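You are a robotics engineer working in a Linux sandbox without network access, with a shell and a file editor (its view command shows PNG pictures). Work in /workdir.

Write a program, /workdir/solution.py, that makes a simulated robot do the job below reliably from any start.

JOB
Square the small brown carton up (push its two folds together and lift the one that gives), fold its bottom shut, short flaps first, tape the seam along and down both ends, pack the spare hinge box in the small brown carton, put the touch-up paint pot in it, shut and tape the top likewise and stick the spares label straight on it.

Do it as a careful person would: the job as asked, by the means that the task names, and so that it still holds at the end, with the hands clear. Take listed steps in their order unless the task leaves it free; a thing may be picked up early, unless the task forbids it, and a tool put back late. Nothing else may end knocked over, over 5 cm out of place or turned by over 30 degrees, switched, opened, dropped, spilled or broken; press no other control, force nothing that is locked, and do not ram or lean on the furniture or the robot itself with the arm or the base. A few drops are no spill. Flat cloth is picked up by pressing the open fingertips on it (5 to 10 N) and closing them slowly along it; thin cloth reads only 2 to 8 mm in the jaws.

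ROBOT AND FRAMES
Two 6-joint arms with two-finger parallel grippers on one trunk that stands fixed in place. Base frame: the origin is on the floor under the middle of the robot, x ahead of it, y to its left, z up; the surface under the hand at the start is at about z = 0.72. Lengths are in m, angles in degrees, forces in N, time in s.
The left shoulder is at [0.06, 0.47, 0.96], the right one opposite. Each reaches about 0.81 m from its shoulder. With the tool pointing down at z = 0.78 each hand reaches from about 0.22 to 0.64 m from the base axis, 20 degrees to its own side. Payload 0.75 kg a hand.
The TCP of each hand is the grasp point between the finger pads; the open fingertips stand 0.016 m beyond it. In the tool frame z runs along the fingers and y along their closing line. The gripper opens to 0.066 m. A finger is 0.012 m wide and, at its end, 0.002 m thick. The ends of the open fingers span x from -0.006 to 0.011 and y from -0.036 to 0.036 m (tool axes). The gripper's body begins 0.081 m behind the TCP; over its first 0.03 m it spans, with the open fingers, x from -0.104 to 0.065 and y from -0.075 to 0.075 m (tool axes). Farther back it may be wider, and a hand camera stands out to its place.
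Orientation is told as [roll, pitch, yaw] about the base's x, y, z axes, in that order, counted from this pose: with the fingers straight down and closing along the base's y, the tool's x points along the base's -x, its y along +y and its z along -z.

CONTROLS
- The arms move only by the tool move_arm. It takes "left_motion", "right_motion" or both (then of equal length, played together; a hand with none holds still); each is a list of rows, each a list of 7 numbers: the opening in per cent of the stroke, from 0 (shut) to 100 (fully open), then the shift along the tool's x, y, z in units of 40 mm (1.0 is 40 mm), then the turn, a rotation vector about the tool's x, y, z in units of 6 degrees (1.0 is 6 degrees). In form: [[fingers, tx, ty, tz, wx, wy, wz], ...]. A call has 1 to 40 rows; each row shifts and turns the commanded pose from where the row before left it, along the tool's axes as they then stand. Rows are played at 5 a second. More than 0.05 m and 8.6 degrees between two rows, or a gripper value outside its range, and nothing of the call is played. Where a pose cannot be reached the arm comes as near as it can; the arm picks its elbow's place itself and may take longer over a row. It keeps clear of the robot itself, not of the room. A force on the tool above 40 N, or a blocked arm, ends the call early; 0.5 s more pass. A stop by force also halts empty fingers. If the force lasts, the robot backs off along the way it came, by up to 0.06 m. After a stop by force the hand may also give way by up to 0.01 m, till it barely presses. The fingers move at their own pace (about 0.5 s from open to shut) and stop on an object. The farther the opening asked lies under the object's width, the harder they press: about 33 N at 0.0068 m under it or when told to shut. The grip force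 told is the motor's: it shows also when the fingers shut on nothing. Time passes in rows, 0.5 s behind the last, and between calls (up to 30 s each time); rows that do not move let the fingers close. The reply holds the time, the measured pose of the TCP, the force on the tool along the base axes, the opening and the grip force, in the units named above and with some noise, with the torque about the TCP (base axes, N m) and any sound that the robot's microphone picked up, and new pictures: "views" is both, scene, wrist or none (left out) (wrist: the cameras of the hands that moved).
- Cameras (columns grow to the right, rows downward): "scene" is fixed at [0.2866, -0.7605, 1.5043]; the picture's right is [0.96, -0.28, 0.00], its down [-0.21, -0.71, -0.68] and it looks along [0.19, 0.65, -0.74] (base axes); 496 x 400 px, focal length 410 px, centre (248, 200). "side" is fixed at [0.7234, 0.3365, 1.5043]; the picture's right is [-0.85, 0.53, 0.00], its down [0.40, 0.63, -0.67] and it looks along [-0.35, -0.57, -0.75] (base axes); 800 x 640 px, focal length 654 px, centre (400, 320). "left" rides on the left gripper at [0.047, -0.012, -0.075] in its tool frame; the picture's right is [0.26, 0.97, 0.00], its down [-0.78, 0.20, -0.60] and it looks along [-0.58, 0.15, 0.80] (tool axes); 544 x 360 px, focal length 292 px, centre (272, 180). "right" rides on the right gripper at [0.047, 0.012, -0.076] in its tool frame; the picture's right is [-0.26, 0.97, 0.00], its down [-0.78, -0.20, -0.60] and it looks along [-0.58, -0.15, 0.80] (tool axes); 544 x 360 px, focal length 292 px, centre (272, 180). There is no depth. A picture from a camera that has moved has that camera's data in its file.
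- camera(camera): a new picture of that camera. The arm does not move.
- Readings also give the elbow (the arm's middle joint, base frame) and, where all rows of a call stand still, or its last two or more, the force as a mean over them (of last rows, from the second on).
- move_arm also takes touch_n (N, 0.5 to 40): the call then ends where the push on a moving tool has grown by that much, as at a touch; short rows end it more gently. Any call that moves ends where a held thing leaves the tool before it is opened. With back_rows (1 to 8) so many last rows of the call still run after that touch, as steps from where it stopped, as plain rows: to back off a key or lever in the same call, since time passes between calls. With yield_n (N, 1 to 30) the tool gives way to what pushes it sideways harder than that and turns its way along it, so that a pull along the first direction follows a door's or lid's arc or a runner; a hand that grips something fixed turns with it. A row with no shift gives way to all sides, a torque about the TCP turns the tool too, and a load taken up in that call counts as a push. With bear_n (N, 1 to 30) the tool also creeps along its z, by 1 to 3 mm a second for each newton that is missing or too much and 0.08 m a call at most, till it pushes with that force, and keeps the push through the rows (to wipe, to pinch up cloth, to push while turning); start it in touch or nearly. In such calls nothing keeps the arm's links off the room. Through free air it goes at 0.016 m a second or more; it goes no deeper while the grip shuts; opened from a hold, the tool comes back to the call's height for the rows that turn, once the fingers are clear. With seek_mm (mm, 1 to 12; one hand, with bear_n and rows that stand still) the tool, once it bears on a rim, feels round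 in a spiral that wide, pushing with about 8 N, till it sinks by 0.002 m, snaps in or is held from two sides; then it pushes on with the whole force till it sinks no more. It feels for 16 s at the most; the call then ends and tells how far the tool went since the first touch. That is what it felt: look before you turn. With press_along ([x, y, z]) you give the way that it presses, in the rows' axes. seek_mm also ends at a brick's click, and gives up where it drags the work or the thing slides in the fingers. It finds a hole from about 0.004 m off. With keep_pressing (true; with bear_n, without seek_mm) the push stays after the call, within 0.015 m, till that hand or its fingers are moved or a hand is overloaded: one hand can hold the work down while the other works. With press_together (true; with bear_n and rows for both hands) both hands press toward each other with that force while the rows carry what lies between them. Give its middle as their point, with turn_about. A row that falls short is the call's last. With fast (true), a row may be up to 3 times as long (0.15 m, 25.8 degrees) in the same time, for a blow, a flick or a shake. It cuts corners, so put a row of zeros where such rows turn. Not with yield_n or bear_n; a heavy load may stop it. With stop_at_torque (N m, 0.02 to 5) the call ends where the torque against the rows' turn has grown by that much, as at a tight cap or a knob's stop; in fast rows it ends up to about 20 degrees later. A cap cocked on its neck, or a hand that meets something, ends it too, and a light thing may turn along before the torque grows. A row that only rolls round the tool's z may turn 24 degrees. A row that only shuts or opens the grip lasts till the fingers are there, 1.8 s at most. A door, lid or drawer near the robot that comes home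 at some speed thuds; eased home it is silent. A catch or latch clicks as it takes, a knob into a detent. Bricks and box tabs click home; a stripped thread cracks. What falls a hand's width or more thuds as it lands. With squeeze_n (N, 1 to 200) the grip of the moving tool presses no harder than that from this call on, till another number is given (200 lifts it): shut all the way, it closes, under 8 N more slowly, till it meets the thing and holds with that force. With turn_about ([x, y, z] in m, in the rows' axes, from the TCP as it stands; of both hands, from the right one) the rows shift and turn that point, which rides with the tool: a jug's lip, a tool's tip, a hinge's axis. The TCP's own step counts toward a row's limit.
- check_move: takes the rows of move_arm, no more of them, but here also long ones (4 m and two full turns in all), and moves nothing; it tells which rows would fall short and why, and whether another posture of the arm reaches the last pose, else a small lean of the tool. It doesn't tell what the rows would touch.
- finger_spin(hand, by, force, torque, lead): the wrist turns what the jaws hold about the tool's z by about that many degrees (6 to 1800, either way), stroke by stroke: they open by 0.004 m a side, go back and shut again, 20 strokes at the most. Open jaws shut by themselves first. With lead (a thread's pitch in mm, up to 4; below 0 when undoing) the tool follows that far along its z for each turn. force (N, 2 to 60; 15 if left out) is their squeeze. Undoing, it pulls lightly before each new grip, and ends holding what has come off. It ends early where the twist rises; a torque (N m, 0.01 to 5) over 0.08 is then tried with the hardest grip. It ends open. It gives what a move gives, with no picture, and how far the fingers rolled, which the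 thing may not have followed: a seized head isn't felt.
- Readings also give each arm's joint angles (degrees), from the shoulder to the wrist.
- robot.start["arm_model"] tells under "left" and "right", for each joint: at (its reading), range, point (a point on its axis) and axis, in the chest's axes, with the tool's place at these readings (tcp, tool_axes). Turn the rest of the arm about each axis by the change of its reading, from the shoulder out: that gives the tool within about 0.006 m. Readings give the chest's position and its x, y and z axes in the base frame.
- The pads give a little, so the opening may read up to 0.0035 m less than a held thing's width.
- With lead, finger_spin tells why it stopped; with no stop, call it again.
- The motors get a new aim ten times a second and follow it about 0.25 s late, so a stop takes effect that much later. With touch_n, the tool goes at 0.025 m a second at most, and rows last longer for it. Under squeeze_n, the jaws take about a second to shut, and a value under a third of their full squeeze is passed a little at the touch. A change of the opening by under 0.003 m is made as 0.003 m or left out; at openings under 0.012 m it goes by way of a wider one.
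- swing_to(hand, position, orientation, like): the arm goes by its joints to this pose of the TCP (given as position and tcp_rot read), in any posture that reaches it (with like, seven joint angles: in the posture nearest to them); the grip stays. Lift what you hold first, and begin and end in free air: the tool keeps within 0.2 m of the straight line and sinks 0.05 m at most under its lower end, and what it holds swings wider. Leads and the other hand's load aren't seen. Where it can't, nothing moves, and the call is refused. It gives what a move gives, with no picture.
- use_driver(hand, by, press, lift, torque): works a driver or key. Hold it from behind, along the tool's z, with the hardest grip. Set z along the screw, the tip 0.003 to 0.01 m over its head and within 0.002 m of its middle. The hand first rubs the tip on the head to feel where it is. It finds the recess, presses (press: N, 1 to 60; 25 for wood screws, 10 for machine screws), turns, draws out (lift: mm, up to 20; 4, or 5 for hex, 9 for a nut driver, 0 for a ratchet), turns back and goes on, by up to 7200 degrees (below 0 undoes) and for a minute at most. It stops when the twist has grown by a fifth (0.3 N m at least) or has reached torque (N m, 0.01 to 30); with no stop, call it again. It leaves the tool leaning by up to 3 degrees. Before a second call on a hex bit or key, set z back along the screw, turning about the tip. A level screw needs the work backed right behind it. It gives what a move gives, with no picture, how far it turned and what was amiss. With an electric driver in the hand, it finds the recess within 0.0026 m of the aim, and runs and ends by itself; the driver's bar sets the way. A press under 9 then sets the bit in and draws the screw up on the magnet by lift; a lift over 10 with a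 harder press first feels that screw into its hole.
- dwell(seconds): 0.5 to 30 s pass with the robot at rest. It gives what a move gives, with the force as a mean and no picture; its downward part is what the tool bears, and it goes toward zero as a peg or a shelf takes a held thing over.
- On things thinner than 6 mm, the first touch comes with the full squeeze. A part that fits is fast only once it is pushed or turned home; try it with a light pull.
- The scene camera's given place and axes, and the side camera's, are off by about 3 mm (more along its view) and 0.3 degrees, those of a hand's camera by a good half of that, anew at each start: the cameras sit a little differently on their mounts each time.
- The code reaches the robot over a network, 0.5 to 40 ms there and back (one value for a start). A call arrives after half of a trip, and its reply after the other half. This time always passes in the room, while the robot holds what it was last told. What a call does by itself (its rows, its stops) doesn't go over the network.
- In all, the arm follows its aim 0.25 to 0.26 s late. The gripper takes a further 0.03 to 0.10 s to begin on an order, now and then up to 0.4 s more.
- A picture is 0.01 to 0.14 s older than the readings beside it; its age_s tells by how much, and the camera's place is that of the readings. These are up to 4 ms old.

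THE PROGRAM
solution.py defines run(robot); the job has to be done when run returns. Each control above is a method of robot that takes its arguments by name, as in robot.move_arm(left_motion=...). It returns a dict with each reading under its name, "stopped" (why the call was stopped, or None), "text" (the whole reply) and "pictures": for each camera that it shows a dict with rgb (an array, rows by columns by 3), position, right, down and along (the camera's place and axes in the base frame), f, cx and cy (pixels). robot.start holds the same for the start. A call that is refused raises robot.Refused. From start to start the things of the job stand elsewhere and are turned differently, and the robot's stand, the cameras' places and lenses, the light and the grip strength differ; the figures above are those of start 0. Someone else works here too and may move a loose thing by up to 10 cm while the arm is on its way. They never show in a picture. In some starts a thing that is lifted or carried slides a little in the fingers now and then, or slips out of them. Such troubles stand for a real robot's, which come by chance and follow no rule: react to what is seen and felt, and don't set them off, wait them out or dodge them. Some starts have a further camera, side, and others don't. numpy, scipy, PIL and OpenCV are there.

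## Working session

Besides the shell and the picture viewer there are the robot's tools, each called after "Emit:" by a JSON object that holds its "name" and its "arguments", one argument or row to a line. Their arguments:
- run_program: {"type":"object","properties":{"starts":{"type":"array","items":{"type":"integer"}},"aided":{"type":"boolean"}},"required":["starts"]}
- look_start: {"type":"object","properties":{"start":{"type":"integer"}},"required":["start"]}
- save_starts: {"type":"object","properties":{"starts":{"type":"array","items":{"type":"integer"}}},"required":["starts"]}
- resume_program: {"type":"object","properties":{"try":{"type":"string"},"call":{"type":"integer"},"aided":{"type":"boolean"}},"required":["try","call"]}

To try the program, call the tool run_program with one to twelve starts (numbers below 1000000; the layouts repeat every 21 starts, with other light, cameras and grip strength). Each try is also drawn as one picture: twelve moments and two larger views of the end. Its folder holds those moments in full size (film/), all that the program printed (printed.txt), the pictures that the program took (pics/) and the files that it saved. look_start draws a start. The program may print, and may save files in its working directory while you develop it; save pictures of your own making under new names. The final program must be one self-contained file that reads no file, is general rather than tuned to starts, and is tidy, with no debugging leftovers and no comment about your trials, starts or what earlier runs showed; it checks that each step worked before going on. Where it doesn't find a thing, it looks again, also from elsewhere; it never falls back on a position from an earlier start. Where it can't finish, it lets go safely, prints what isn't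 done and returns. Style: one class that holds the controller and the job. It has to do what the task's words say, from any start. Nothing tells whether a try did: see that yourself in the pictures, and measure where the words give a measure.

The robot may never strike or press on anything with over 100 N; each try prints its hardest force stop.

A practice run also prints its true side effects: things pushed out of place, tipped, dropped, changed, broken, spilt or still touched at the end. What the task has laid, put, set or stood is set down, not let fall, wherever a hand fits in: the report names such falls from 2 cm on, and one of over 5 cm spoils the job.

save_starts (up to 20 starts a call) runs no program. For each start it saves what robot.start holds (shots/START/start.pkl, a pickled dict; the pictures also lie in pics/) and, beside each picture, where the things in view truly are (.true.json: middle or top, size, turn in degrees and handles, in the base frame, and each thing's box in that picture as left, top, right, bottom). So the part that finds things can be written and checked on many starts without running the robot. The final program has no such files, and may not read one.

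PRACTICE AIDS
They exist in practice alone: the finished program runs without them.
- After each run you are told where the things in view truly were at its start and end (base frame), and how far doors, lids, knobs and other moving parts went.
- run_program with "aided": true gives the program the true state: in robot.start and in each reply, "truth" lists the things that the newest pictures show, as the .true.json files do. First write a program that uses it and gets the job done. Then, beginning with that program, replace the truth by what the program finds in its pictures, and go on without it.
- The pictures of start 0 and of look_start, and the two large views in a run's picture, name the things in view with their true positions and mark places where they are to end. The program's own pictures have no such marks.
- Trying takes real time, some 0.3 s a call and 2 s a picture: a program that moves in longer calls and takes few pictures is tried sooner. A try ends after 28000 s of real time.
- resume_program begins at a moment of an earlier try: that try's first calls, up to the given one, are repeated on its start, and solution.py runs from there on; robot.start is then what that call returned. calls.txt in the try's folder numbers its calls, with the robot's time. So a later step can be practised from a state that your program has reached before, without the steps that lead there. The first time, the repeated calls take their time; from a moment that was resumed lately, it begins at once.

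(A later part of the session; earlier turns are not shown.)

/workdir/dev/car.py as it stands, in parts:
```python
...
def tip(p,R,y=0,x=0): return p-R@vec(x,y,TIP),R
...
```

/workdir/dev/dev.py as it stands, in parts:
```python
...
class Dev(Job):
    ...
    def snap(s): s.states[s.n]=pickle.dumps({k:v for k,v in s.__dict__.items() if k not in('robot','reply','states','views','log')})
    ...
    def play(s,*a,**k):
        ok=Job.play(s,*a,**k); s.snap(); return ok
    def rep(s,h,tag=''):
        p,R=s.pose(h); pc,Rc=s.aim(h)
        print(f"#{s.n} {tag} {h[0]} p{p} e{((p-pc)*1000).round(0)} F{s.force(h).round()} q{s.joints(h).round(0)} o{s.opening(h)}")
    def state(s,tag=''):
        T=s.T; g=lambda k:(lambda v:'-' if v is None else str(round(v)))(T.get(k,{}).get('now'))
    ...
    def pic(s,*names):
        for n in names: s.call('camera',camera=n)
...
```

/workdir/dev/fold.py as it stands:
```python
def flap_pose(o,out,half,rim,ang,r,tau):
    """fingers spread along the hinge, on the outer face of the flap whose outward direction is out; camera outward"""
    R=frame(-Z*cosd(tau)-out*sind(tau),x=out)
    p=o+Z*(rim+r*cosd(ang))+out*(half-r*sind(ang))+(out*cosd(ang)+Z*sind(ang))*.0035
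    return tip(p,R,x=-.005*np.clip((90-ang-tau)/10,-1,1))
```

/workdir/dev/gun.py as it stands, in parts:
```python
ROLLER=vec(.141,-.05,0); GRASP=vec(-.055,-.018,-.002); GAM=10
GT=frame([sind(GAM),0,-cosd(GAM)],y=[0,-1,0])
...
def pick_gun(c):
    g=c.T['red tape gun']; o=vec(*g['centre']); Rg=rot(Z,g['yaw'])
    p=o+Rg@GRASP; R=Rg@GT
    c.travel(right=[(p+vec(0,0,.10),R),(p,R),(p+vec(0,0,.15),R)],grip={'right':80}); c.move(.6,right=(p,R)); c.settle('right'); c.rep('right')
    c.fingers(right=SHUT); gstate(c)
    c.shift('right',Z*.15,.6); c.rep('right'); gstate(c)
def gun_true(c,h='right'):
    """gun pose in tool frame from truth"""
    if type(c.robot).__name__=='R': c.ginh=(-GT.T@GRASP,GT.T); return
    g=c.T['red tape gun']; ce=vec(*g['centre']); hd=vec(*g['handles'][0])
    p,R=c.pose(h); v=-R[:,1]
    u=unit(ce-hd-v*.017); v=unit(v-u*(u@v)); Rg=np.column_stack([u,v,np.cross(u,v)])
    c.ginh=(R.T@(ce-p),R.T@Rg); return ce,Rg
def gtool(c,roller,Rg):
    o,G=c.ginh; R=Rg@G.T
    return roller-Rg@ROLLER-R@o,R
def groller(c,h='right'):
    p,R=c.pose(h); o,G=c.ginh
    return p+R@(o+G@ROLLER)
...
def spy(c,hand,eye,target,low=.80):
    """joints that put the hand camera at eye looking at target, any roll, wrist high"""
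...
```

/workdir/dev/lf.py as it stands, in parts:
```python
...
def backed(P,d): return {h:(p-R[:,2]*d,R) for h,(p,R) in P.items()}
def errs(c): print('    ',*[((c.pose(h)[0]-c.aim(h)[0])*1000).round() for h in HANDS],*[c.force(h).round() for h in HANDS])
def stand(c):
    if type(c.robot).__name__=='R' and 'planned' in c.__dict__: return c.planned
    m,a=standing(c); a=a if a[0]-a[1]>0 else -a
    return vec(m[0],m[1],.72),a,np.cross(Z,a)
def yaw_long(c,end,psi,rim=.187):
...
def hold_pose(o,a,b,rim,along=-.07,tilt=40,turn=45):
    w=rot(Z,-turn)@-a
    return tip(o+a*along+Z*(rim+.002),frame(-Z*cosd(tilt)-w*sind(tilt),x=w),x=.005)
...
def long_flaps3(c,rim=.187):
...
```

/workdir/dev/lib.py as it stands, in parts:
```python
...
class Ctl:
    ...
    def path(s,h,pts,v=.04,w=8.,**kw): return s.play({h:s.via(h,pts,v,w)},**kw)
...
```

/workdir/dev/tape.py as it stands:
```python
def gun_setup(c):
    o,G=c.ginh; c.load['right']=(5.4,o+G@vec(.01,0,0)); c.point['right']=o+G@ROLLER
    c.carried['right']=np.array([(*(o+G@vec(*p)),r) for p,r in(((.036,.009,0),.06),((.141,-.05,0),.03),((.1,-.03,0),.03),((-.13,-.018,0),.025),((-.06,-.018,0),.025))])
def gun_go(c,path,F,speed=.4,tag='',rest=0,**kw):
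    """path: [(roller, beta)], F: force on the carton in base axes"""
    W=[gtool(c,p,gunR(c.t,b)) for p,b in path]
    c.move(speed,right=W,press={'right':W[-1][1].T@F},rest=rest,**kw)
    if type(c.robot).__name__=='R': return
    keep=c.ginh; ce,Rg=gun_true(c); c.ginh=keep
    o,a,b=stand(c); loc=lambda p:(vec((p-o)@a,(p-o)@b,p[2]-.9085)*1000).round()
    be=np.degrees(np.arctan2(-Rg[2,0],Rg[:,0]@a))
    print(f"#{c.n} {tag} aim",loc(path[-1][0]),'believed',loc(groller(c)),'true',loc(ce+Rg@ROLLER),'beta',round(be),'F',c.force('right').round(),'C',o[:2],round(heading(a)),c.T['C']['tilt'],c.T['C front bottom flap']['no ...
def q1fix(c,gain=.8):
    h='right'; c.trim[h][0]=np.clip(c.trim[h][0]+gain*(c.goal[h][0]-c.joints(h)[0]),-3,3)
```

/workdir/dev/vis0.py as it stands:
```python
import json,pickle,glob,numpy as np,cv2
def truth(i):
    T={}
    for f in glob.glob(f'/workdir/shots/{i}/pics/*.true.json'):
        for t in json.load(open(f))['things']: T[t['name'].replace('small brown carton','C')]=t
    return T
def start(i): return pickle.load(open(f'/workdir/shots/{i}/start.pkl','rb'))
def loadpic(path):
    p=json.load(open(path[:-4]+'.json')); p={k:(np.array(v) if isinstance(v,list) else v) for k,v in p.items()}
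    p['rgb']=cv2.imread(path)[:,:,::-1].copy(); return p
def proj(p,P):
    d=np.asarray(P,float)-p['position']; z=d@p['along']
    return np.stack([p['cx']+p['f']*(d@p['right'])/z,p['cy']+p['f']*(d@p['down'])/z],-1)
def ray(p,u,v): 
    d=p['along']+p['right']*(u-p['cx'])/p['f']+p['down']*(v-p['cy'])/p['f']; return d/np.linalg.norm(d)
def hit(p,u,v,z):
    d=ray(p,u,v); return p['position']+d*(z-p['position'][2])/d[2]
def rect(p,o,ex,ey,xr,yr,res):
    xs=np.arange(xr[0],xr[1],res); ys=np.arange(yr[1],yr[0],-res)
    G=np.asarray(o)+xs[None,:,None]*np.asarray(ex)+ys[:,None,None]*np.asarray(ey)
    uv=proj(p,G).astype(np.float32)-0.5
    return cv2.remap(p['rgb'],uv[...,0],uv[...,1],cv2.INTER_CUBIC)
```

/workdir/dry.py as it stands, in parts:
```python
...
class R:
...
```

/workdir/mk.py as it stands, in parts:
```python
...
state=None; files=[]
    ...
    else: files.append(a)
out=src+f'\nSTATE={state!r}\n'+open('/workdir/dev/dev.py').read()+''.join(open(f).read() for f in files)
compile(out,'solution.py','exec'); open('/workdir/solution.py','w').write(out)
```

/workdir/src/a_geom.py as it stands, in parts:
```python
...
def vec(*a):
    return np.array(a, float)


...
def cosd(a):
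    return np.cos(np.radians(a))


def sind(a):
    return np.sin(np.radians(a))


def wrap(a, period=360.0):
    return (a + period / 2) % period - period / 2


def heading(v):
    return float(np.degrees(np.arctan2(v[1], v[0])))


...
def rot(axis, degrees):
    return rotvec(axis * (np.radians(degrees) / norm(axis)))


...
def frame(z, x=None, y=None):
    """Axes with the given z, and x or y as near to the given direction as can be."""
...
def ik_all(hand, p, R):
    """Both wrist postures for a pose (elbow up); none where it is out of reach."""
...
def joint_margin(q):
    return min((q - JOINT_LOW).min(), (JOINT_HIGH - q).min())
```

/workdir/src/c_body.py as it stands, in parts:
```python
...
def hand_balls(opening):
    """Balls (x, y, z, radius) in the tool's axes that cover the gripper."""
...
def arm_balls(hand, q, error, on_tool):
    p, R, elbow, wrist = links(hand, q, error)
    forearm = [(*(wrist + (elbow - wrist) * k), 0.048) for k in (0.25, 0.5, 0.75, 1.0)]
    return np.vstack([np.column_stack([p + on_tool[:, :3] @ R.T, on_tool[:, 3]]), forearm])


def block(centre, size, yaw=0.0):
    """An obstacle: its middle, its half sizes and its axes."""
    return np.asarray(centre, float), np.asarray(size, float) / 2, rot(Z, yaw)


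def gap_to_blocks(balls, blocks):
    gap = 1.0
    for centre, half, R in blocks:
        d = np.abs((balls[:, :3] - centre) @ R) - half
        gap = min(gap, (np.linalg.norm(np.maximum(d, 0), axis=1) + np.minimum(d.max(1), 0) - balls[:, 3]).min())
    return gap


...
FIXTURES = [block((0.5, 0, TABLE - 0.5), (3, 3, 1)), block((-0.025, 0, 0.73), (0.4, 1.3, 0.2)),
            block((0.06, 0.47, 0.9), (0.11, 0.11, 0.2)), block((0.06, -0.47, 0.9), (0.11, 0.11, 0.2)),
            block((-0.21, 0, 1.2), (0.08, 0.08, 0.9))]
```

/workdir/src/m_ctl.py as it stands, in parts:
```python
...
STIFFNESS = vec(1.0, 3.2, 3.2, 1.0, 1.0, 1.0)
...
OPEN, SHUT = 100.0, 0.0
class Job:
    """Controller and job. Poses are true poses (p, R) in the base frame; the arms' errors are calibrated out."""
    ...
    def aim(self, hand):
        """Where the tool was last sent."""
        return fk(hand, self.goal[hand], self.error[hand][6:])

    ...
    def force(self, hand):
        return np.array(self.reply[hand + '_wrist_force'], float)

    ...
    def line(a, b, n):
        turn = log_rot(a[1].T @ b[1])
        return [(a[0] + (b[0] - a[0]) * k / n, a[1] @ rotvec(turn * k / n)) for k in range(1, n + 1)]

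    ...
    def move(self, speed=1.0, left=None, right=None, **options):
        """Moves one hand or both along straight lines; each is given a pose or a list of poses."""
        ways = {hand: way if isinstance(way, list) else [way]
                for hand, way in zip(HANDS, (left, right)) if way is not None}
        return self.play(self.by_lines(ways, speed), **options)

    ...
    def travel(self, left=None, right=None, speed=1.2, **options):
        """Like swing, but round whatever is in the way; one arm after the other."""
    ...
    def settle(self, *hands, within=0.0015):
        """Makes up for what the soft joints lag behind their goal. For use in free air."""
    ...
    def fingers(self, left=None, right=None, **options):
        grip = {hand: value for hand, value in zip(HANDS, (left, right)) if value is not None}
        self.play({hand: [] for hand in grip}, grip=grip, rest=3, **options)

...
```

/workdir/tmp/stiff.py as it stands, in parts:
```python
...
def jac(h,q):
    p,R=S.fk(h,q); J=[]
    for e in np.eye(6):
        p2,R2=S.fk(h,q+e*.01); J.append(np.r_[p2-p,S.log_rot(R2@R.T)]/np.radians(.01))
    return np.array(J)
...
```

```bash
cd /workdir && cat >> tmp/stiff.py <<'E'
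for run,sl in(('048',slice(-6,None)),('051',slice(0,19)),('052',slice(0,4))):
    d=glob.glob(f'/workdir/runs/{run}*')[0]
    for l in pickle.load(open(d+'/log.pkl','rb'))[sl]:
        (p,R),q,F,T,way=l['right']; qc=min(S.ik_all('right',p,R),key=lambda c:np.abs(c-q).sum())
        print(run,' '.join(f'{a:5.1f}:{b:5.2f}' for a,b in zip(qc-q,-jac('right',q)@np.r_[F,T])),q.round())
E
python3 tmp/stiff.py | tail -29
```

```text
048   0.5:-2.08   1.1:-0.85  -2.7:-2.92  -1.1: 1.14   0.3: 1.87   1.5:-0.06 [ 12.  29.  80. -89. -59.  95.]
048   0.5:-1.08   1.0:-1.47  -2.4:-2.78  -1.0: 1.09  -0.1: 1.19   1.3:-0.03 [ 12.  29.  80. -89. -58.  95.]
048   0.5:-1.40   0.9:-0.54  -2.0:-2.28  -0.8: 0.90  -0.0: 1.23   1.0:-0.03 [ 12.  29.  80. -89. -59.  95.]
048   2.3: 4.62  -0.9:-4.30  -1.0: 0.94   0.1: 0.19  -0.5:-3.43   4.0: 0.70 [ 14.  26.  87. -86. -58.  88.]
048   2.0: 2.47  -0.9:-6.11  -2.4:-2.76  -0.5: 1.67  -0.6:-2.00   5.3: 0.67 [ 14.  24.  84. -90. -58.  95.]
048   0.2: 0.95  -0.0:-1.62  -0.3: 1.45  -1.3:-0.10  -0.4:-0.50   2.0: 0.23 [ 40.  -6. 120. -61. -27.  32.]
051   2.3: 4.84  -1.0:-4.76  -1.1: 0.70  -0.1: 0.38  -0.4:-3.54   4.5: 0.79 [ 14.  25.  87. -88. -58.  90.]
051   2.1: 2.09  -1.0:-6.01  -2.3:-2.74  -0.5: 1.74  -0.4:-1.94   5.6: 0.70 [ 14.  23.  83. -92. -58.  97.]
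051   1.2: 2.65  -0.7:-3.82  -0.9: 0.41  -0.6: 0.09   0.1:-2.01   2.0: 0.23 [ 24.   6. 102. -88. -42.  73.]
051   0.5: 1.50  -0.2:-1.68  -0.4: 1.36  -0.8:-0.27   0.1:-0.94   1.1: 0.09 [ 33.  -3. 112. -79. -32.  60.]
051   0.3: 0.92  -0.1:-1.31  -0.4: 1.59  -1.0:-0.32  -0.1:-0.69   1.1: 0.07 [ 34.  -3. 112. -78. -32.  60.]
051   0.2: 0.79   0.0:-1.26  -0.5: 0.89  -1.0:-0.13  -0.1:-0.59   1.2: 0.09 [ 34.  -3. 113. -78. -32.  59.]
051   0.2: 0.96   0.0:-1.59  -0.6: 0.97  -1.0:-0.22  -0.1:-0.68   1.2: 0.03 [ 34.  -3. 113. -78. -32.  59.]
051   0.2: 0.20  -0.4:-2.32  -0.3: 0.60  -2.0: 0.04   0.1:-0.15   2.4: 0.10 [ 48. -10. 123. -46. -18.  19.]
051  -0.3: 0.54  -0.4:-1.78  -0.5: 0.95  -2.8: 0.12   0.7: 0.01   3.4: 0.17 [ 61. -12. 127.   5. -15. -32.]
051  -0.2: 0.50   0.5: 0.88  -0.3: 0.47  -0.2: 0.13   1.0: 0.25   1.1: 0.18 [ 73. -10. 128.  42. -22. -71.]
051  -0.4: 1.32   0.3:-0.31  -1.0:-2.51  -0.3:-0.55   1.0: 0.15   0.7: 0.09 [ 85.  -7. 128.  59. -33. -87.]
051  -0.5: 0.77   0.0:-0.12  -1.0:-2.26   0.5:-0.53   1.7: 0.22  -0.2: 0.11 [ 93.  -4. 126.  65. -41. -93.]
051  -0.3: 1.18  -0.2:-0.86  -1.0:-3.06  -0.1:-1.16   0.9: 0.10  -1.9:-0.22 [ 96.  -1. 124.  68. -45. -94.]
051  -0.4: 1.10  -0.5:-0.61  -0.7:-2.70  -0.3:-1.08   1.2: 0.14  -1.2:-0.19 [ 99.   1. 123.  68. -48. -94.]
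051  -0.6:-0.35  -0.5: 0.46   0.3: 0.70  -0.4:-0.10   1.3:-0.25  -1.0:-0.35 [ 99.   3. 125.  65. -49. -90.]
051  -1.7:-3.35  -1.8:-3.23   0.4: 0.34  -0.1:-0.01   0.9:-2.37  -2.5:-0.60 [ 98.   2. 126.  66. -49. -90.]
051  -1.4:-1.49  -0.2: 0.78   0.6: 1.40  -0.5: 0.18   0.5:-0.57  -2.1:-0.58 [ 98.   6. 129.  60. -53. -81.]
051  -1.8:-2.61  -1.6:-3.85   0.2:-0.18  -1.0:-0.14   1.1:-2.17  -2.2:-0.68 [ 91.  -1. 131.  57. -42. -71.]
051  -2.2:-2.80  -1.3:-3.13  -0.0:-0.21  -1.4:-0.14   1.3:-1.79  -1.7:-0.62 [ 84.  -6. 132.  50. -34. -59.]
052   2.5: 4.94  -0.9:-4.36  -1.0: 1.04  -0.1: 0.35  -0.4:-3.85   5.1: 0.89 [ 15.  25.  87. -88. -58.  90.]
052   2.2: 2.23  -1.1:-6.08  -2.3:-2.68  -0.6: 1.79  -0.7:-2.04   6.3: 0.78 [ 15.  23.  83. -92. -59.  98.]
052   1.3: 2.85  -0.5:-3.40  -0.9: 0.62  -0.6:-0.05  -0.1:-2.00   2.3: 0.18 [ 23.   6. 101. -89. -43.  76.]
052   2.1: 3.40   0.2:-0.10  -0.0: 3.39  -0.8:-0.01  -0.4:-1.85   5.9: 1.02 [ 29.   0. 109. -84. -36.  64.]
```

```bash
cd /workdir
cat > tmp/S.py <<'E'
import importlib.util,numpy as np,glob,types,sys
np.set_printoptions(precision=3,suppress=True,linewidth=200)
sys.path.insert(0,'/workdir/dev')
exec(''.join(open(f).read() for f in sorted(glob.glob('/workdir/src/[a-y]_*.py'))))
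E
cat > tmp/gk.py <<'E'
exec(open('/workdir/tmp/S.py').read())
from vis0 import truth
ROLLER=vec(.141,-.05,0)
def gunR(t,beta):
    u=-t*cosd(beta)-Z*sind(beta); v=-t*sind(beta)+Z*cosd(beta); return np.column_stack([u,v,np.cross(u,v)])
E0=np.zeros(14)
def run(poses):
    res=[]
    for q in ik_all('right',*poses[0]):
        qs=[q]
        for a,b in zip(poses,poses[1:]):
            for P in Job.line(a,b,8):
                c=ik_all('right',*P)
                if not c: return []
                n=min(c,key=lambda c:np.abs(wrap(c-qs[-1])).sum()); qs.append(qs[-1]+wrap(n-qs[-1]))
        qs=np.array(qs); res.append((min(joint_margin(q) for q in qs),qs))
    return res
if __name__=='__main__':
  for gam in(20,30,40):
    for flip in(1,-1):
        GT=frame([sind(gam),0,-cosd(gam)],y=[0,-flip,0]); G=vec(-.045,-.018,0)
        for (ox,oy,psi) in((.35,-.10,-22),(.35,-.13,-10),(.35,-.12,-35)):
            out=[]
            for top in(.9085,.8255):
                o=vec(ox,oy,0); a=rot(Z,psi)@X
                T=lambda s,z,be:(o+a*s+Z*(top+z)+gunR(-a,be)@(G-ROLLER),gunR(-a,be)@GT)
                r=run([T(.16,-.04,105),T(.137,.013,105),T(.12,.013,80),T(-.06,.013,75),T(-.125,.013,38),T(-.137,-.05,38),T(-.137,-.05,58)])
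                if not r: out.append('none'); continue
                m,qs=max(r,key=lambda x:x[0])
                gap=min(gap_to_blocks(arm_balls('right',q,E0,hand_balls(.02)),FIXTURES) for q in qs)
                out.append(f'm{m:4.0f} q3 {qs[:,2].min():3.0f} q5 {qs[:,4].min():4.0f}..{qs[:,4].max():4.0f} q4 {qs[:,3].min():4.0f}..{qs[:,3].max():4.0f} gap{gap*1000:4.0f}')
            print(gam,flip,ox,oy,psi,' | '.join(out))
E
python3 tmp/gk.py
```

```text
20 1 0.35 -0.1 -22 m  44 q3  83 q5  -54..  57 q4   48..  89 gap 109 | m  37 q3  89 q5  -60.. -16 q4  -96..  66 gap  30
20 1 0.35 -0.13 -10 m  31 q3  64 q5  -71..  50 q4 -143.. -55 gap  96 | m  26 q3  71 q5  -68.. -24 q4 -104..  50 gap  30
20 1 0.35 -0.12 -35 m  52 q3 101 q5    2..  61 q4  -98..  86 gap 110 | m  41 q3 108 q5  -64.. -16 q4  -87..  79 gap  30
20 -1 0.35 -0.1 -22 m  44 q3  83 q5  -54..  57 q4   48..  89 gap 108 | m -71 q3  89 q5   16..  60 q4   84.. 246 gap  25
20 -1 0.35 -0.13 -10 m  31 q3  64 q5  -50..  71 q4   37.. 125 gap  96 | m -55 q3  71 q5   24..  68 q4   76.. 230 gap  25
20 -1 0.35 -0.12 -35 m -91 q3 101 q5    2..  61 q4  -98..  86 gap 108 | m -84 q3 108 q5   16..  64 q4   93.. 259 gap  25
30 1 0.35 -0.1 -22 m  43 q3  74 q5   18..  63 q4  -92..  64 gap 103 | m  37 q3  82 q5  -59..  56 q4   68.. 102 gap  39
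30 1 0.35 -0.13 -10 m  31 q3  54 q5   12..  77 q4 -102..  61 gap 117 | m  27 q3  64 q5  -70..  -6 q4 -117..  71 gap  39
30 1 0.35 -0.12 -35 m  49 q3  93 q5   18..  66 q4  -84..  68 gap  92 | m  40 q3 103 q5    1..  65 q4  -92..  80 gap  39
30 -1 0.35 -0.1 -22 m -75 q3  74 q5   18..  63 q4  -92..  64 gap 115 | m  37 q3  82 q5  -59..  56 q4   68.. 102 gap  39
30 -1 0.35 -0.13 -10 m -81 q3  54 q5   12..  77 q4 -102..  61 gap 117 | m -76 q3  64 q5    6..  70 q4   63.. 251 gap  39
30 -1 0.35 -0.12 -35 m -74 q3  93 q5   18..  66 q4  -84..  68 gap  92 | m -94 q3 103 q5    1..  65 q4  -92..  80 gap  39
40 1 0.35 -0.1 -22 m  40 q3  62 q5   33..  71 q4  -78..  50 gap  90 | m  36 q3  75 q5   16..  62 q4  -86..  56 gap  46
40 1 0.35 -0.13 -10 m  26 q3  39 q5   28..  87 q4  -86..  50 gap 115 | m  25 q3  54 q5   11..  76 q4 -100..  53 gap  46
40 1 0.35 -0.12 -35 m  46 q3  84 q5   33..  74 q4  -72..  53 gap  83 | m  38 q3  95 q5   17..  70 q4  -76..  61 gap  46
40 -1 0.35 -0.1 -22 m -62 q3  62 q5   33..  71 q4  -78..  50 gap  90 | m -80 q3  75 q5   16..  62 q4  -86..  56 gap  46
40 -1 0.35 -0.13 -10 m -68 q3  39 q5   28..  87 q4  -86..  50 gap 129 | m -90 q3  54 q5   11..  76 q4 -100..  53 gap  46
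40 -1 0.35 -0.12 -35 m -60 q3  84 q5   33..  74 q4  -72..  53 gap  83 | m -77 q3  95 q5   17..  70 q4  -76..  61 gap  46
```

```bash
cd /workdir
sed -i 's/^STIFFNESS = .*/STIFFNESS = vec(1.3, 3.2, 3.2, 1.0, 1.0, 0.19)/' src/m_ctl.py
sed -i 's/GRASP=vec(-.055,-.018,-.002); GAM=10/GRASP=vec(-.048,-.018,.0); GAM=40/' dev/gun.py
sed -i 's/c.travel(right=\[(p+vec(0,0,.10),R),(p,R),(p+vec(0,0,.15),R)\],grip={.right.:80})/c.travel(right=[(p+vec(0,0,.07),R),(p,R),(p+vec(0,0,.09),R)],grip={"right":80})/; s/c.shift(.right.,Z\*.15,.6)/c.shift("right",Z*.09,.6)/' dev/gun.py
cat >> dev/tape.py <<'E'
def tape_pass(c,top):
    o,a,b=stand(c); c.t=-a; r=.013; far=.1235; h='right'
    P=lambda s,z:o*vec(1,1,0)+a*s+Z*(top+z)
    dry=type(c.robot).__name__=='R'
    gun_go(c,[(P(far+r,-.04),104)],0*Z,.3,'near')
    gun_go(c,[(P(far+r,-.04),104)],-a*5.5,.3,'wall',rest=5)
    gun_go(c,[(P(far+r,0),104)],-a*5.5,.3,'up')
    dz=0 if dry else np.clip(top-groller(c)[2],0,.015)
    gun_go(c,[(P(far+r*.8,r*.6+dz),100),(P(far+r*.3,r+dz+.002),96)],-a*2.5,.15,'corner')
    gun_go(c,[(P(far-.006,r+dz),84)],-a*1,.3,'over')
    gun_go(c,[(P(far-.008,r),80)],-Z*9-a*1,.3,'press',rest=2)
    gun_go(c,[(P(far-.04,r),78)],-Z*11-a*1,.3,'top')
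    c.move(.3,left=(c.aim('left')[0]+Z*.025,c.aim('left')[1]),press={'left':np.zeros(3)})
    w=rot(Z,15)@b; R=frame(-Z*cosd(48)-w*sind(48),x=b); H=tip(o+a*.0+b*.062+Z*(top-.72),R,x=.005)
    c.move(.6,left=[(H[0]+Z*.025,H[1])]); c.move(.3,left=H); c.move(left=H,press={'left':R.T@(-Z*9)},rest=3)
    for s,be,F in((.04,78,11),(0,78,11),(-.04,75,11),(-.08,60,10),(-.105,45,8)):
        q1fix(c); gun_go(c,[(P(s,r),be)],-Z*F-a*1,.3,'top')
    q1fix(c); gun_go(c,[(P(-far-.002,r),38)],-Z*7-a*1,.2,'edge')
    q1fix(c); gun_go(c,[(P(-far-r-.002,.004),35)],-Z*2,.2,'beyond')
    c.trim['right'][0]=0
    gun_go(c,[(P(-far-r,-.002),35)],a*5.5,.2,'in',rest=4)
    gun_go(c,[(P(-far-r,-.05),35)],a*5.5-Z*1,.2,'down')
    for be in(44,52,60):
        gun_go(c,[(P(-far-r,-.05),be)],a*5.5,.4,f'tilt{be}')
    gun_go(c,[(P(-far-.04,-.04),55)],a*0,.4,'away'); gun_go(c,[(P(-far-.06,.08),60)],a*0,.5,'away')
    c.move(.4,left=[(H[0]+Z*.03,H[1]),(H[0]+Z*.1+b*.06,H[1])],press={'left':np.zeros(3)})
E
cat > dev/e27.py <<'E'
def experiment(c):
    yaw_long(c,vec(.34,-.113,.72),-28)
    Lg=long_flaps3(c)
    c.move(.7,left=[Lg(1,70),Lg(1,40),(Lg(1,30)[0]+Z*.04+Y*.02,Lg(1,30)[1])],press={'left':np.zeros(3)})
    o,a,b=stand(c); H=hold_pose(o,a,b,.187)
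    c.blocks['carton']=block(o+Z*.125,(.245,.175,.25),heading(a)); c.travel(left=[(H[0]+Z*.09+b*.03,H[1]),H],grip={'left':OPEN}); c.move(.5,left=[(H[0]+Z*.04+b*.01,H[1]),H],press={'left':H[1].T@(-Z*5)},rest=2); c.state('held'); errs(c)
    c.move(right=(Lg(-1,80)[0]+Z*.08-Y*.08,Lg(-1,80)[1]),press={'right':np.zeros(3)})
    pick_gun(c); gun_true(c)
    o,a,b=stand(c); c.t=-a; gun_setup(c); top=.9085; r=.013
    c.blocks['carton']=block(o+Z*.095,(.245,.175,.19),heading(a))
    P=lambda s,z:o*vec(1,1,0)+a*s+Z*z; far=.1235
    c.travel(right=[gtool(c,P(far+.04,top+.02),gunR(-a,90)),gtool(c,P(far+.03,top-.04),gunR(-a,104)),gtool(c,P(0,top+r),gunR(-a,75)),gtool(c,P(-far-r,top-.05),gunR(-a,35))],speed=.8)
    gun_go(c,[(P(far+.03,top-.04),104)],0*Z,.5,'pre'); c.settle('right'); gun_true(c); gun_setup(c); c.rep('right'); c.pic('left')
    tape_pass(c,top)
    c.travel(right=vec(15,-5,110,*c.goal['right'][3:])); c.pic('side')
    c.travel(left=spy(c,'left',P(-.25,1.0)+b*.1,P(-far,top-.03),.88)); c.pic('left')
E
python3 - <<'E'
s=open('/workdir/dev/tape.py').read()
s=s.replace("""print(f"#{c.n} {tag} aim",loc(path[-1][0]),'believed',loc(groller(c)),'true',loc(ce+Rg@ROLLER),'beta',round(be),'F',c.force('right').round(),'C',o[:2],round(heading(a)),c.T['C']['tilt'],c.T['C front bottom flap']['now'],c.T['C back bottom flap']['now'])""",
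"""I=lambda v:' '.join(str(int(x)) for x in v); print(f"#{c.n} {tag}",I(loc(path[-1][0])),'|',I(loc(groller(c))),'|',I(loc(ce+Rg@ROLLER)),'b',round(be),'F',I(c.force('right')),'C',I(o[:2]*1000),round(heading(a)))""")
s=s.replace("p[2]-.9085)","p[2]-c.__dict__.get('top',.9085))")
open('/workdir/dev/tape.py','w').write(s)
E
./mk.py dev/gun.py dev/car.py dev/fold.py dev/lf.py dev/tape.py dev/e27.py @035:121 && ./dry.py | grep -E "ERR|Trace"
```

```text
/workdir/runs/035_start10
```

Emit:
{"name": "resume_program", "arguments": {
  "try": "035_start10",
  "call": 121,
  "aided": true
}}

```text
start 10: the program ran to its end; ended at 265 s after 16 calls; force stops 0; side effects: spares carton front bottom is still touched; picture: runs/053_start10/film.png
truly, at the start (base frame, m): small brown carton middle [0.42, -0.015, 0.722], turned -85.0 degrees; spare hinge box middle [0.453, -0.429, 0.741], turned -104.0 degrees; small brown carton inside top [0.375, -0.019, 0.808], turned -85.0 degrees; touch-up paint pot middle [0.56, -0.414, 0.748], turned -125.0 degrees; spares label middle [0.587, 0.168, 0.795], turned -119.0 degrees; small brown carton back wall middle [0.436, -0.184, 0.732], turned to 178.0 degrees (shut 90.0, open 0.0); small brown carton back top flap middle [0.529, -0.175, 0.732], turned to 0.0 degrees (shut 90.0, open 0.0); small brown carton back bottom flap middle [0.342, -0.192, 0.732], turned to 0.0 degrees (shut 90.0, open 0.0); small brown carton left bottom flap middle [0.327, 0.012, 0.729], turned to 0.0 degrees (shut 90.0, open 0.0); small brown carton front bottom flap middle [0.326, -0.023, 0.722], turned to 0.0 degrees (shut 90.0, open 0.0); small brown carton left wall middle [0.416, 0.02, 0.729], turned to 2.0 degrees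 (shut 90.0, open 0.0); red tape gun middle [0.434, -0.557, 0.749], turned -1.0 degrees; small brown carton left top flap middle [0.506, 0.029, 0.729], turned to 0.0 degrees (shut 90.0, open 0.0); carton leaflet middle [0.799, -0.185, 0.853], turned -92.0 degrees; small brown carton front top flap middle [0.513, -0.006, 0.722], turned to 0.0 degrees (shut 90.0, open 0.0)
truly, at the end (base frame, m): small brown carton middle [0.324, -0.178, 0.856], turned -25.0 degrees; spare hinge box middle [0.453, -0.429, 0.741], turned -104.0 degrees; small brown carton inside top [0.361, -0.1, 0.901], turned -25.0 degrees; touch-up paint pot middle [0.56, -0.414, 0.748], turned -125.0 degrees; spares label middle [0.587, 0.168, 0.795], turned -119.0 degrees; small brown carton front bottom flap middle [0.342, -0.139, 0.909], turned to 87.7 degrees (shut 90.0, open 0.0); small brown carton back bottom flap middle [0.403, -0.025, 0.95], turned to 1.3 degrees (shut 90.0, open 0.0); small brown carton right bottom flap middle [0.435, -0.133, 0.901], turned to 93.1 degrees (shut 90.0, open 0.0); small brown carton left bottom flap middle [0.291, -0.068, 0.897], turned to 98.5 degrees (shut 90.0, open 0.0); small brown carton right wall middle [0.474, -0.153, 0.856], turned to 88.0 degrees (shut 90.0, open 0.0); small brown carton back wall middle [0.403, -0.024, 0.856], turned to 92.0 degrees (shut 90.0, open 0.0); small brown carton left wall middle [0.254, -0.048, 0.856], turned to 88.0 degrees (shut 90.0, open 0.0); small brown carton front top flap middle [0.326, -0.174, 0.763], turned to 5.4 degrees (shut 90.0, open 0.0); small brown carton right top flap middle [0.473, -0.153, 0.766], turned to 0.3 degrees (shut 90.0, open 0.0); small brown carton back top flap middle [0.403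, -0.023, 0.763], turned to 0.1 degrees (shut 90.0, open 0.0); small brown carton left top flap middle [0.254, -0.049, 0.766], turned to 0.8 degrees (shut 90.0, open 0.0)
truly, parts that move: small brown carton back wall turns from 90 (shut) to 0 (open) degrees: 178 at the start, 91.5 to 178 on the way, 92 at the end; small brown carton back top flap turns from 90 (shut) to 0 (open) degrees: 0 at the start, 0 to 3.6 on the way, 0.1 at the end; small brown carton back bottom flap turns from 90 (shut) to 0 (open) degrees: 0 at the start, -0.7 to 2.9 on the way, 1.3 at the end; small brown carton left bottom flap turns from 90 (shut) to 0 (open) degrees: 0 at the start, 0 to 104.5 on the way, 98.5 at the end; small brown carton front bottom flap turns from 90 (shut) to 0 (open) degrees: 0 at the start, 0 to 87.7 on the way, 87.7 at the end; small brown carton left wall turns from 90 (shut) to 0 (open) degrees: 2 at the start, 2 to 88.5 on the way, 88 at the end; small brown carton left top flap turns from 90 (shut) to 0 (open) degrees: 0 at the start, 0 to 0.9 on the way, 0.8 at the end; small brown carton front top flap turns from 90 (shut) to 0 (open) degrees: 0 at the start, -1.3 to 5.4 on the way, 5.4 at the end
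#128 grip C[0.243, -0.031, 0.852] yaw -89.0 tilt 89 wall 88 botLRFB 103 103 2 -1 top 1 0 -1 0
#129 turned C[0.301, -0.186, 0.856] yaw -28.0 tilt 90 wall 88 botLRFB 98 93 0 0 top 1 0 -1 0
[ 0.345 -0.111  0.72 ] [ 0.882 -0.472  0.   ]
#134 right folded C[0.325, -0.178, 0.856] yaw -26.0 tilt 90 wall 88 botLRFB 98 93 84 2 top 1 0 5 0
     [18. 12. -2.] [ 3. -2.  5.] [3. 4. 4.] [ 1. -0.  8.]
ERROR ['experiment:864', 'long_flaps3:820', 'fold:819', 'move:480', 'by_lines:425', 'solve:376'] RuntimeError('the left hand cannot reach [ 0.393 -0.084  0.953] None')
```

```bash
cd /workdir && cat >> dev/lf.py <<'E'
def leaning(w,tilt): return frame(-Z*cosd(tilt)-w*sind(tilt),x=w)
def long_flaps4(c,rim=.187):
    o,a,b=stand(c)
    def Lg(s,ang):
        R=leaning(rot(Z,35)@b if s>0 else -b,42); r=np.interp(ang,[0,90],[.066,.052])
        p=o+a*(-.02 if s>0 else .03)+Z*(rim+r*cosd(ang))+b*s*(.085-r*sind(ang))+(b*s*cosd(ang)+Z*sind(ang))*.0035
        return tip(p,R,x=-.005*np.clip((48-ang)/10,-1,1))
    off=lambda P,d:(P[0]+d,P[1])
    c.blocks['carton']=block(o+Z*(rim+.087)/2,(.245,.175,rim+.087),heading(a))
    def fold(h,s):
        c.fingers(**{h:OPEN}); c.move(.7,**{h:backed({h:c.aim(h)},.06)[h]})
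        c.travel(**{h:[off(Lg(s,-20),Z*.02+b*s*.02),Lg(s,-20),Lg(s,90)]},grip={h:SHUT if s>0 else OPEN})
        P=Lg(s,90); c.move(.6,**{h:[Lg(s,t) for t in(-20,0,20,40,60,75,90)]}); c.move(**{h:P},press={h:P[1].T@(-Z*6)},rest=2); c.state(h+' folded'); errs(c)
    fold('right',-1); fold('left',1)
    c.move(.7,left=[Lg(1,70),Lg(1,40),off(Lg(1,30),Z*.04+Y*.02)],press={'left':np.zeros(3)})
    o,a,b=stand(c); H=hold_pose(o,a,b,rim)
    c.move(.8,left=(H[0]+Z*.08+b*.02,H[1]),grip={'left':OPEN}); c.move(.5,left=[(H[0]+Z*.04+b*.01,H[1]),H],press={'left':H[1].T@(-Z*5)},rest=2); c.state('held'); errs(c)
    c.move(.6,right=[Lg(-1,70),off(Lg(-1,70),Z*.06-b*.06)],press={'right':np.zeros(3)})
E
python3 - <<'E'
s=open('/workdir/dev/tape.py').read()
s=s.replace("w=rot(Z,15)@b; R=frame(-Z*cosd(48)-w*sind(48),x=b); H=tip(o+a*.0+b*.062+Z*(top-.72),R,x=.005)","R=leaning(rot(Z,30)@b,45); H=tip(o+a*.0+b*.062+Z*(top-.72),R,x=.005)")
s=s.replace("c.move(.6,left=[(H[0]+Z*.025,H[1])]);","c.move(.6,left=[(H[0]+Z*.025,H[1])],grip={'left':SHUT});")
open('/workdir/dev/tape.py','w').write(s)
s=open('/workdir/dev/e27.py').read()
i=s.index("    Lg=long_flaps3"); j=s.index("    pick_gun")
s=s[:i]+"    long_flaps4(c)\n"+s[j:]
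open('/workdir/dev/e27.py','w').write(s)
s=open('/workdir/dev/dev.py').read()
s=s.replace("ok=Job.play(s,*a,**k); s.snap(); return ok","""ok=Job.play(s,*a,**k); s.snap()
        if type(s.robot).__name__=='R':
            for h,qs in a[0].items():
                if len(qs) and min(q[2] for q in qs)<66: print('WARN q3',h,round(min(q[2] for q in qs)),[f.name+':'+str(f.lineno) for f in traceback.extract_stack()[3:-2]])
        return ok""")
open('/workdir/dev/dev.py','w').write(s)
E
./mk.py dev/gun.py dev/car.py dev/fold.py dev/lf.py dev/tape.py dev/e27.py @035:121 && ./dry.py | grep -E "ERR|Trace|WARN"
```

```text
/workdir/runs/035_start10
WARN q3 left 56 ['yaw_long:786']
WARN q3 left 66 ['yaw_long:787']
WARN q3 left 66 ['yaw_long:787']
WARN q3 left 66 ['yaw_long:787']
WARN q3 left 66 ['yaw_long:787']
WARN q3 left 65 ['yaw_long:788']
```

Emit:
{"name": "resume_program", "arguments": {
  "try": "035_start10",
  "call": 121,
  "aided": true
}}

```text
start 10: the program ran to its end; ended at 355 s after 63 calls; force stops 0; side effects: spares gun is still touched; picture: runs/054_start10/film.png
truly, at the start (base frame, m): small brown carton middle [0.42, -0.015, 0.722], turned -85.0 degrees; spare hinge box middle [0.453, -0.429, 0.741], turned -104.0 degrees; small brown carton inside top [0.375, -0.019, 0.808], turned -85.0 degrees; touch-up paint pot middle [0.56, -0.414, 0.748], turned -125.0 degrees; spares label middle [0.587, 0.168, 0.795], turned -119.0 degrees; small brown carton back wall middle [0.436, -0.184, 0.732], turned to 178.0 degrees (shut 90.0, open 0.0); small brown carton back top flap middle [0.529, -0.175, 0.732], turned to 0.0 degrees (shut 90.0, open 0.0); small brown carton back bottom flap middle [0.342, -0.192, 0.732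], turned to 0.0 degrees (shut 90.0, open 0.0); small brown carton left bottom flap middle [0.327, 0.012, 0.729], turned to 0.0 degrees (shut 90.0, open 0.0); small brown carton front bottom flap middle [0.326, -0.023, 0.722], turned to 0.0 degrees (shut 90.0, open 0.0); small brown carton left wall middle [0.416, 0.02, 0.729], turned to 2.0 degrees (shut 90.0, open 0.0); red tape gun middle [0.434, -0.557, 0.749], turned -1.0 degrees; small brown carton left top flap middle [0.506, 0.029, 0.729], turned to 0.0 degrees (shut 90.0, open 0.0); carton leaflet middle [0.799, -0.185, 0.853], turned -92.0 degrees; small brown carton front top flap middle [0.513, -0.006, 0.722], turned to 0.0 degrees (shut 90.0, open 0.0)
truly, at the end (base frame, m): small brown carton middle [0.323, -0.168, 0.856], turned -26.0 degrees; spare hinge box middle [0.453, -0.429, 0.741], turned -104.0 degrees; small brown carton inside top [0.361, -0.09, 0.901], turned -26.0 degrees; touch-up paint pot middle [0.56, -0.414, 0.748], turned -125.0 degrees; spares label middle [0.587, 0.168, 0.795], turned -119.0 degrees; red tape gun middle [0.428, -0.538, 1.026], turned -130.0 degrees; small brown carton left wall middle [0.25, -0.037, 0.856], turned to 90.4 degrees (shut 90.0, open 0.0); small brown carton left bottom flap middle [0.289, -0.055, 0.897], turned to 98.4 degrees (shut 90.0, open 0.0); small brown carton left top flap middle [0.251, -0.037, 0.767], turned to 0.5 degrees (shut 90.0, open 0.0); small brown carton back bottom flap middle [0.378, -0.05, 0.907], turned to 90.7 degrees (shut 90.0, open 0.0); small brown carton back wall middle [0.397, -0.012, 0.856], turned to 89.6 degrees (shut 90.0, open 0.0); small brown carton front bottom flap middle [0.342, -0.13, 0.907], turned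 to 90.6 degrees (shut 90.0, open 0.0); small brown carton back top flap middle [0.397, -0.013, 0.763], turned to 1.9 degrees (shut 90.0, open 0.0); small brown carton right bottom flap middle [0.431, -0.125, 0.898], turned to 96.3 degrees (shut 90.0, open 0.0); small brown carton right wall middle [0.47, -0.143, 0.856], turned to 90.4 degrees (shut 90.0, open 0.0); small brown carton right top flap middle [0.469, -0.143, 0.767], turned to 0.8 degrees (shut 90.0, open 0.0)
truly, parts that move: small brown carton back wall turns from 90 (shut) to 0 (open) degrees: 178 at the start, 89 to 178 on the way, 89.6 at the end; small brown carton back top flap turns from 90 (shut) to 0 (open) degrees: 0 at the start, -0.6 to 7.8 on the way, 1.9 at the end; small brown carton back bottom flap turns from 90 (shut) to 0 (open) degrees: 0 at the start, -0.7 to 90.7 on the way, 90.7 at the end; small brown carton left bottom flap turns from 90 (shut) to 0 (open) degrees: 0 at the start, 0 to 104.5 on the way, 98.4 at the end; small brown carton front bottom flap turns from 90 (shut) to 0 (open) degrees: 0 at the start, 0 to 90.6 on the way, 90.6 at the end; small brown carton left wall turns from 90 (shut) to 0 (open) degrees: 2 at the start, 2 to 91 on the way, 90.4 at the end; small brown carton left top flap turns from 90 (shut) to 0 (open) degrees: 0 at the start, 0 to 0.6 on the way, 0.5 at the end; small brown carton front top flap turns from 90 (shut) to 0 (open) degrees: 0 at the start, -1.3 to 5.5 on the way, 0.1 at the end
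 botLRFB 98 96 90 91 top 1 1 4 1
     [-1.  3.  2.] [ 1. -4.  1.] [-2.  6. 18.] [-1. -4. 12.]
#146  r p[ 0.385 -0.575  0.749] e[-1. -0.  0.] F[-1. -0. -7.] q[-29.  27. 147. 155.  35.   9.] o0.0527
#147  gun ce[ 1.  2. -1.] he[ 2.  1. -1.] roller[ 0.574 -0.61   0.75 ] low 0.72 F[-2. -0. -0.] T[0.11, -0.29, 0.17]
#148  r p[ 0.379 -0.574  0.836] e[-7.  0. -3.] F[-1. -1. -8.] q[-29.   3. 149. 122.  18.  45.] o0.0217
#148  gun ce[ 2.  2. -1.] he[ 2.  1. -1.] roller[ 0.567 -0.611  0.834] low 0.803 F[-1. -1. -8.] T[-0.02, 0.16, 0.04]
#151 pre 153 1 -40 | 153 3 -27 | 152 7 -25 b 104 F -12 -1 -7 C 357 -99 -26
#153  r p[ 0.563 -0.199  1.047] e[-1.  1.  1.] F[-10.  -3.  -5.] q[ 13.  25.  71.  54.  64. -55.] o0.0217
#155 near 136 0 -40 | 137 0 -45 | 137 -1 -45 b 104 F 15 4 -3 C 357 -99 -26
#156 TEXT heard: rip
#156 wall 136 0 -40 | 133 0 -43 | 137 0 -46 b 103 F 16 0 -4 C 357 -99 -26
#157 TEXT heard: rip
#157 up 136 0 0 | 130 -1 -4 | 135 1 -7 b 102 F 7 -1 -10 C 357 -99 -26
#158 corner 127 0 19 | 112 5 18 | 116 5 15 b 97 F 14 4 -1 C 357 -99 -26
#159 over 118 0 17 | 115 4 19 | 117 6 17 b 84 F 12 4 -1 C 357 -99 -26
#160 TEXT heard: rip
#160 press 116 0 13 | 110 2 14 | 113 2 12 b 79 F 8 3 9 C 357 -99 -26
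#161 TEXT heard: rip
#161 top 84 0 13 | 83 0 14 | 86 1 12 b 76 F 6 3 10 C 357 -99 -26
#166 TEXT heard: rip
#166 top 40 -3 13 | 43 -4 14 | 45 -2 12 b 76 F 6 3 10 C 358 -97 -26
#167 TEXT heard: rip
#167 top 0 -3 13 | 8 -3 14 | 12 -1 12 b 76 F 4 3 9 C 358 -97 -26
#168 TEXT heard: rip
#168 top -40 -3 13 | -34 -1 14 | -31 0 12 b 73 F 4 5 7 C 358 -97 -26
#169 TEXT heard: rip, rip
#169 top -80 -4 13 | -76 3 14 | -71 3 13 b 57 F 0 -7 1 C 359 -96 -26
#170 TEXT heard: rip, rip
#170 top -105 -5 13 | -105 4 14 | -100 6 13 b 44 F 1 -7 0 C 359 -95 -26
#171 edge -125 -4 13 | -137 4 3 | -136 5 0 b 41 F 1 -9 -4 C 359 -95 -26
#172 beyond -138 -4 4 | -132 6 9 | -129 8 6 b 35 F 2 -9 -4 C 359 -95 -26
#173 in -136 -4 -2 | -110 2 16 | -108 3 12 b 31 F 0 0 -1 C 359 -95 -26
#174 TEXT heard: rip
#174 down -137 -5 -50 | -100 7 -3 | -87 7 12 b 17 F -2 3 9 C 360 -94 -26
#175 tilt44 -137 -6 -50 | -96 8 -2 | -79 7 13 b 25 F -1 7 6 C 360 -94 -26
#176 TEXT heard: rip
#176 tilt52 -137 -7 -50 | -91 10 -1 | -72 9 13 b 33 F -2 6 6 C 360 -93 -26
#177 tilt60 -137 -8 -50 | -88 12 1 | -66 11 12 b 40 F -1 5 11 C 361 -92 -26
#178 TEXT heard: rip
#178 away -164 -8 -40 | -135 14 -2 | -112 12 12 b 38 F 1 -6 6 C 361 -92 -26
#179 TEXT heard: snap
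#179 away -184 -8 80 | -184 2 86 | -186 -2 80 b 60 F 0 2 -8 C 361 -92 -26
```

```bash
cd /workdir
python3 - <<'E'
s=open('/workdir/dev/tape.py').read()
i=s.index("    q1fix(c); gun_go(c,[(P(-far-.002,r),38)]"); j=s.index("    for be in(44,52,60)")
s=s[:i]+"""    near_end(c,top)
def near_end(c,top):
    o,a,b=stand(c); c.t=-a; r=.013; far=.1235; h='right'
    P=lambda s,z:o*vec(1,1,0)+a*s+Z*(top+z)
    q1fix(c); gun_go(c,[(P(-far+.004,r),37)],-Z*7-a*1,.2,'edge')
    gun_go(c,[(P(-far-r*.8,r*.5),35),(P(-far-r-.002,-.008),34)],-Z*3-a*1,.15,'beyond')
    c.trim['right'][0]=0
    gun_go(c,[(P(-far-r,-.010),34)],a*5.5-Z*3,.2,'in',rest=4)
    gun_go(c,[(P(-far-r,-.05),34)],a*5.5-Z*2,.2,'down')
    H=c.aim('left')
"""+s[j:]
open('/workdir/dev/tape.py','w').write(s)
E
cat > dev/e30.py <<'E'
def experiment(c):
    top=.9085; near_end(c,top); o,a,b=stand(c); P=lambda s,z:o*vec(1,1,0)+a*s+Z*z
    c.travel(right=vec(15,-5,110,*c.goal['right'][3:])); c.pic('side')
    c.travel(left=spy(c,'left',P(-.25,1.0)+b*.1,P(-.12,top-.03),.88)); c.pic('left')
E
./mk.py dev/gun.py dev/car.py dev/fold.py dev/lf.py dev/tape.py dev/e30.py @054:170 && ./dry.py | grep -E "ERR|Trace|WARN"
```

```text
/workdir/runs/054_start10
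```

Emit:
{"name": "resume_program", "arguments": {
  "try": "054_start10",
  "call": 170,
  "aided": true
}}

```text
start 10: the program ran to its end; ended at 355 s after 14 calls; force stops 0; side effects: spares gun is still touched; picture: runs/055_start10/film.png
truly, at the start (base frame, m): small brown carton middle [0.42, -0.015, 0.722], turned -85.0 degrees; spare hinge box middle [0.453, -0.429, 0.741], turned -104.0 degrees; small brown carton inside top [0.375, -0.019, 0.808], turned -85.0 degrees; touch-up paint pot middle [0.56, -0.414, 0.748], turned -125.0 degrees; spares label middle [0.587, 0.168, 0.795], turned -119.0 degrees; small brown carton back wall middle [0.436, -0.184, 0.732], turned to 178.0 degrees (shut 90.0, open 0.0); small brown carton back top flap middle [0.529, -0.175, 0.732], turned to 0.0 degrees (shut 90.0, open 0.0); small brown carton back bottom flap middle [0.342, -0.192, 0.732], turned to 0.0 degrees (shut 90.0, open 0.0); small brown carton left bottom flap middle [0.327, 0.012, 0.729], turned to 0.0 degrees (shut 90.0, open 0.0); small brown carton front bottom flap middle [0.326, -0.023, 0.722], turned to 0.0 degrees (shut 90.0, open 0.0); small brown carton left wall middle [0.416, 0.02, 0.729], turned to 2.0 degrees (shut 90.0, open 0.0); red tape gun middle [0.434, -0.557, 0.749], turned -1.0 degrees; small brown carton left top flap middle [0.506, 0.029, 0.729], turned to 0.0 degrees (shut 90.0, open 0.0); carton leaflet middle [0.799, -0.185, 0.853], turned -92.0 degrees; small brown carton front top flap middle [0.513, -0.006, 0.722], turned to 0.0 degrees (shut 90.0, open 0.0)
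truly, at the end (base frame, m): small brown carton middle [0.322, -0.171, 0.856], turned -26.0 degrees; spare hinge box middle [0.453, -0.429, 0.741], turned -104.0 degrees; small brown carton inside top [0.36, -0.093, 0.901], turned -26.0 degrees; touch-up paint pot middle [0.56, -0.414, 0.748], turned -125.0 degrees; spares label middle [0.587, 0.168, 0.795], turned -119.0 degrees; red tape gun middle [0.431, -0.538, 1.023], turned -127.0 degrees; small brown carton left wall middle [0.25, -0.04, 0.856], turned to 90.4 degrees (shut 90.0, open 0.0); small brown carton left bottom flap middle [0.288, -0.058, 0.897], turned to 98.4 degrees (shut 90.0, open 0.0); small brown carton back bottom flap middle [0.378, -0.054, 0.907], turned to 90.7 degrees (shut 90.0, open 0.0); small brown carton left top flap middle [0.25, -0.04, 0.767], turned to 0.5 degrees (shut 90.0, open 0.0); small brown carton back wall middle [0.396, -0.015, 0.856], turned to 89.6 degrees (shut 90.0, open 0.0); small brown carton front bottom flap middle [0.34, -0.133, 0.907], turned to 90.6 degrees (shut 90.0, open 0.0); small brown carton back top flap middle [0.396, -0.016, 0.763], turned to 1.7 degrees (shut 90.0, open 0.0); small brown carton right bottom flap middle [0.43, -0.128, 0.899], turned to 96.3 degrees (shut 90.0, open 0.0); small brown carton right wall middle [0.469, -0.146, 0.856], turned to 90.4 degrees (shut 90.0, open 0.0); small brown carton right top flap middle [0.468, -0.146, 0.767], turned to 0.8 degrees (shut 90.0, open 0.0)
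truly, parts that move: small brown carton back wall turns from 90 (shut) to 0 (open) degrees: 178 at the start, 89 to 178 on the way, 89.6 at the end; small brown carton back top flap turns from 90 (shut) to 0 (open) degrees: 0 at the start, -0.6 to 7.8 on the way, 1.7 at the end; small brown carton back bottom flap turns from 90 (shut) to 0 (open) degrees: 0 at the start, -0.7 to 90.7 on the way, 90.7 at the end; small brown carton left bottom flap turns from 90 (shut) to 0 (open) degrees: 0 at the start, 0 to 104.5 on the way, 98.4 at the end; small brown carton front bottom flap turns from 90 (shut) to 0 (open) degrees: 0 at the start, 0 to 90.6 on the way, 90.6 at the end; small brown carton left wall turns from 90 (shut) to 0 (open) degrees: 2 at the start, 2 to 91 on the way, 90.4 at the end; small brown carton left top flap turns from 90 (shut) to 0 (open) degrees: 0 at the start, 0 to 0.6 on the way, 0.5 at the end; small brown carton front top flap turns from 90 (shut) to 0 (open) degrees: 0 at the start, -1.3 to 5.5 on the way, 1 at the end
#171 edge -119 0 13 | -122 9 13 | -117 7 13 b 36 F 2 -7 0 C 359 -95 -26
#172 beyond -138 0 -8 | -141 13 -7 | -139 14 -10 b 35 F 0 1 -1 C 359 -95 -26
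#173 TEXT heard: rip
#173 in -136 0 -10 | -135 6 -6 | -136 11 -13 b 34 F -4 -1 -2 C 359 -95 -26
#174 TEXT heard: rip
#174 down -137 0 -50 | -135 9 -41 | -136 14 -47 b 34 F -5 4 0 C 360 -95 -26
#175 tilt44 -137 0 -50 | -131 7 -43 | -138 13 -53 b 45 F -6 12 -6 C 360 -95 -26
#176 TEXT heard: snap
#176 tilt52 -137 -1 -50 | -131 6 -42 | -139 12 -50 b 53 F -7 10 -6 C 360 -94 -26
#177 tilt60 -137 -2 -50 | -132 7 -41 | -140 13 -48 b 61 F -6 11 -4 C 360 -93 -26
#178 away -164 -2 -40 | -161 11 -31 | -171 17 -40 b 58 F 1 -9 -4 C 360 -93 -26
#179 away -184 -2 80 | -183 8 86 | -192 14 79 b 62 F 0 0 -8 C 360 -93 -26
```

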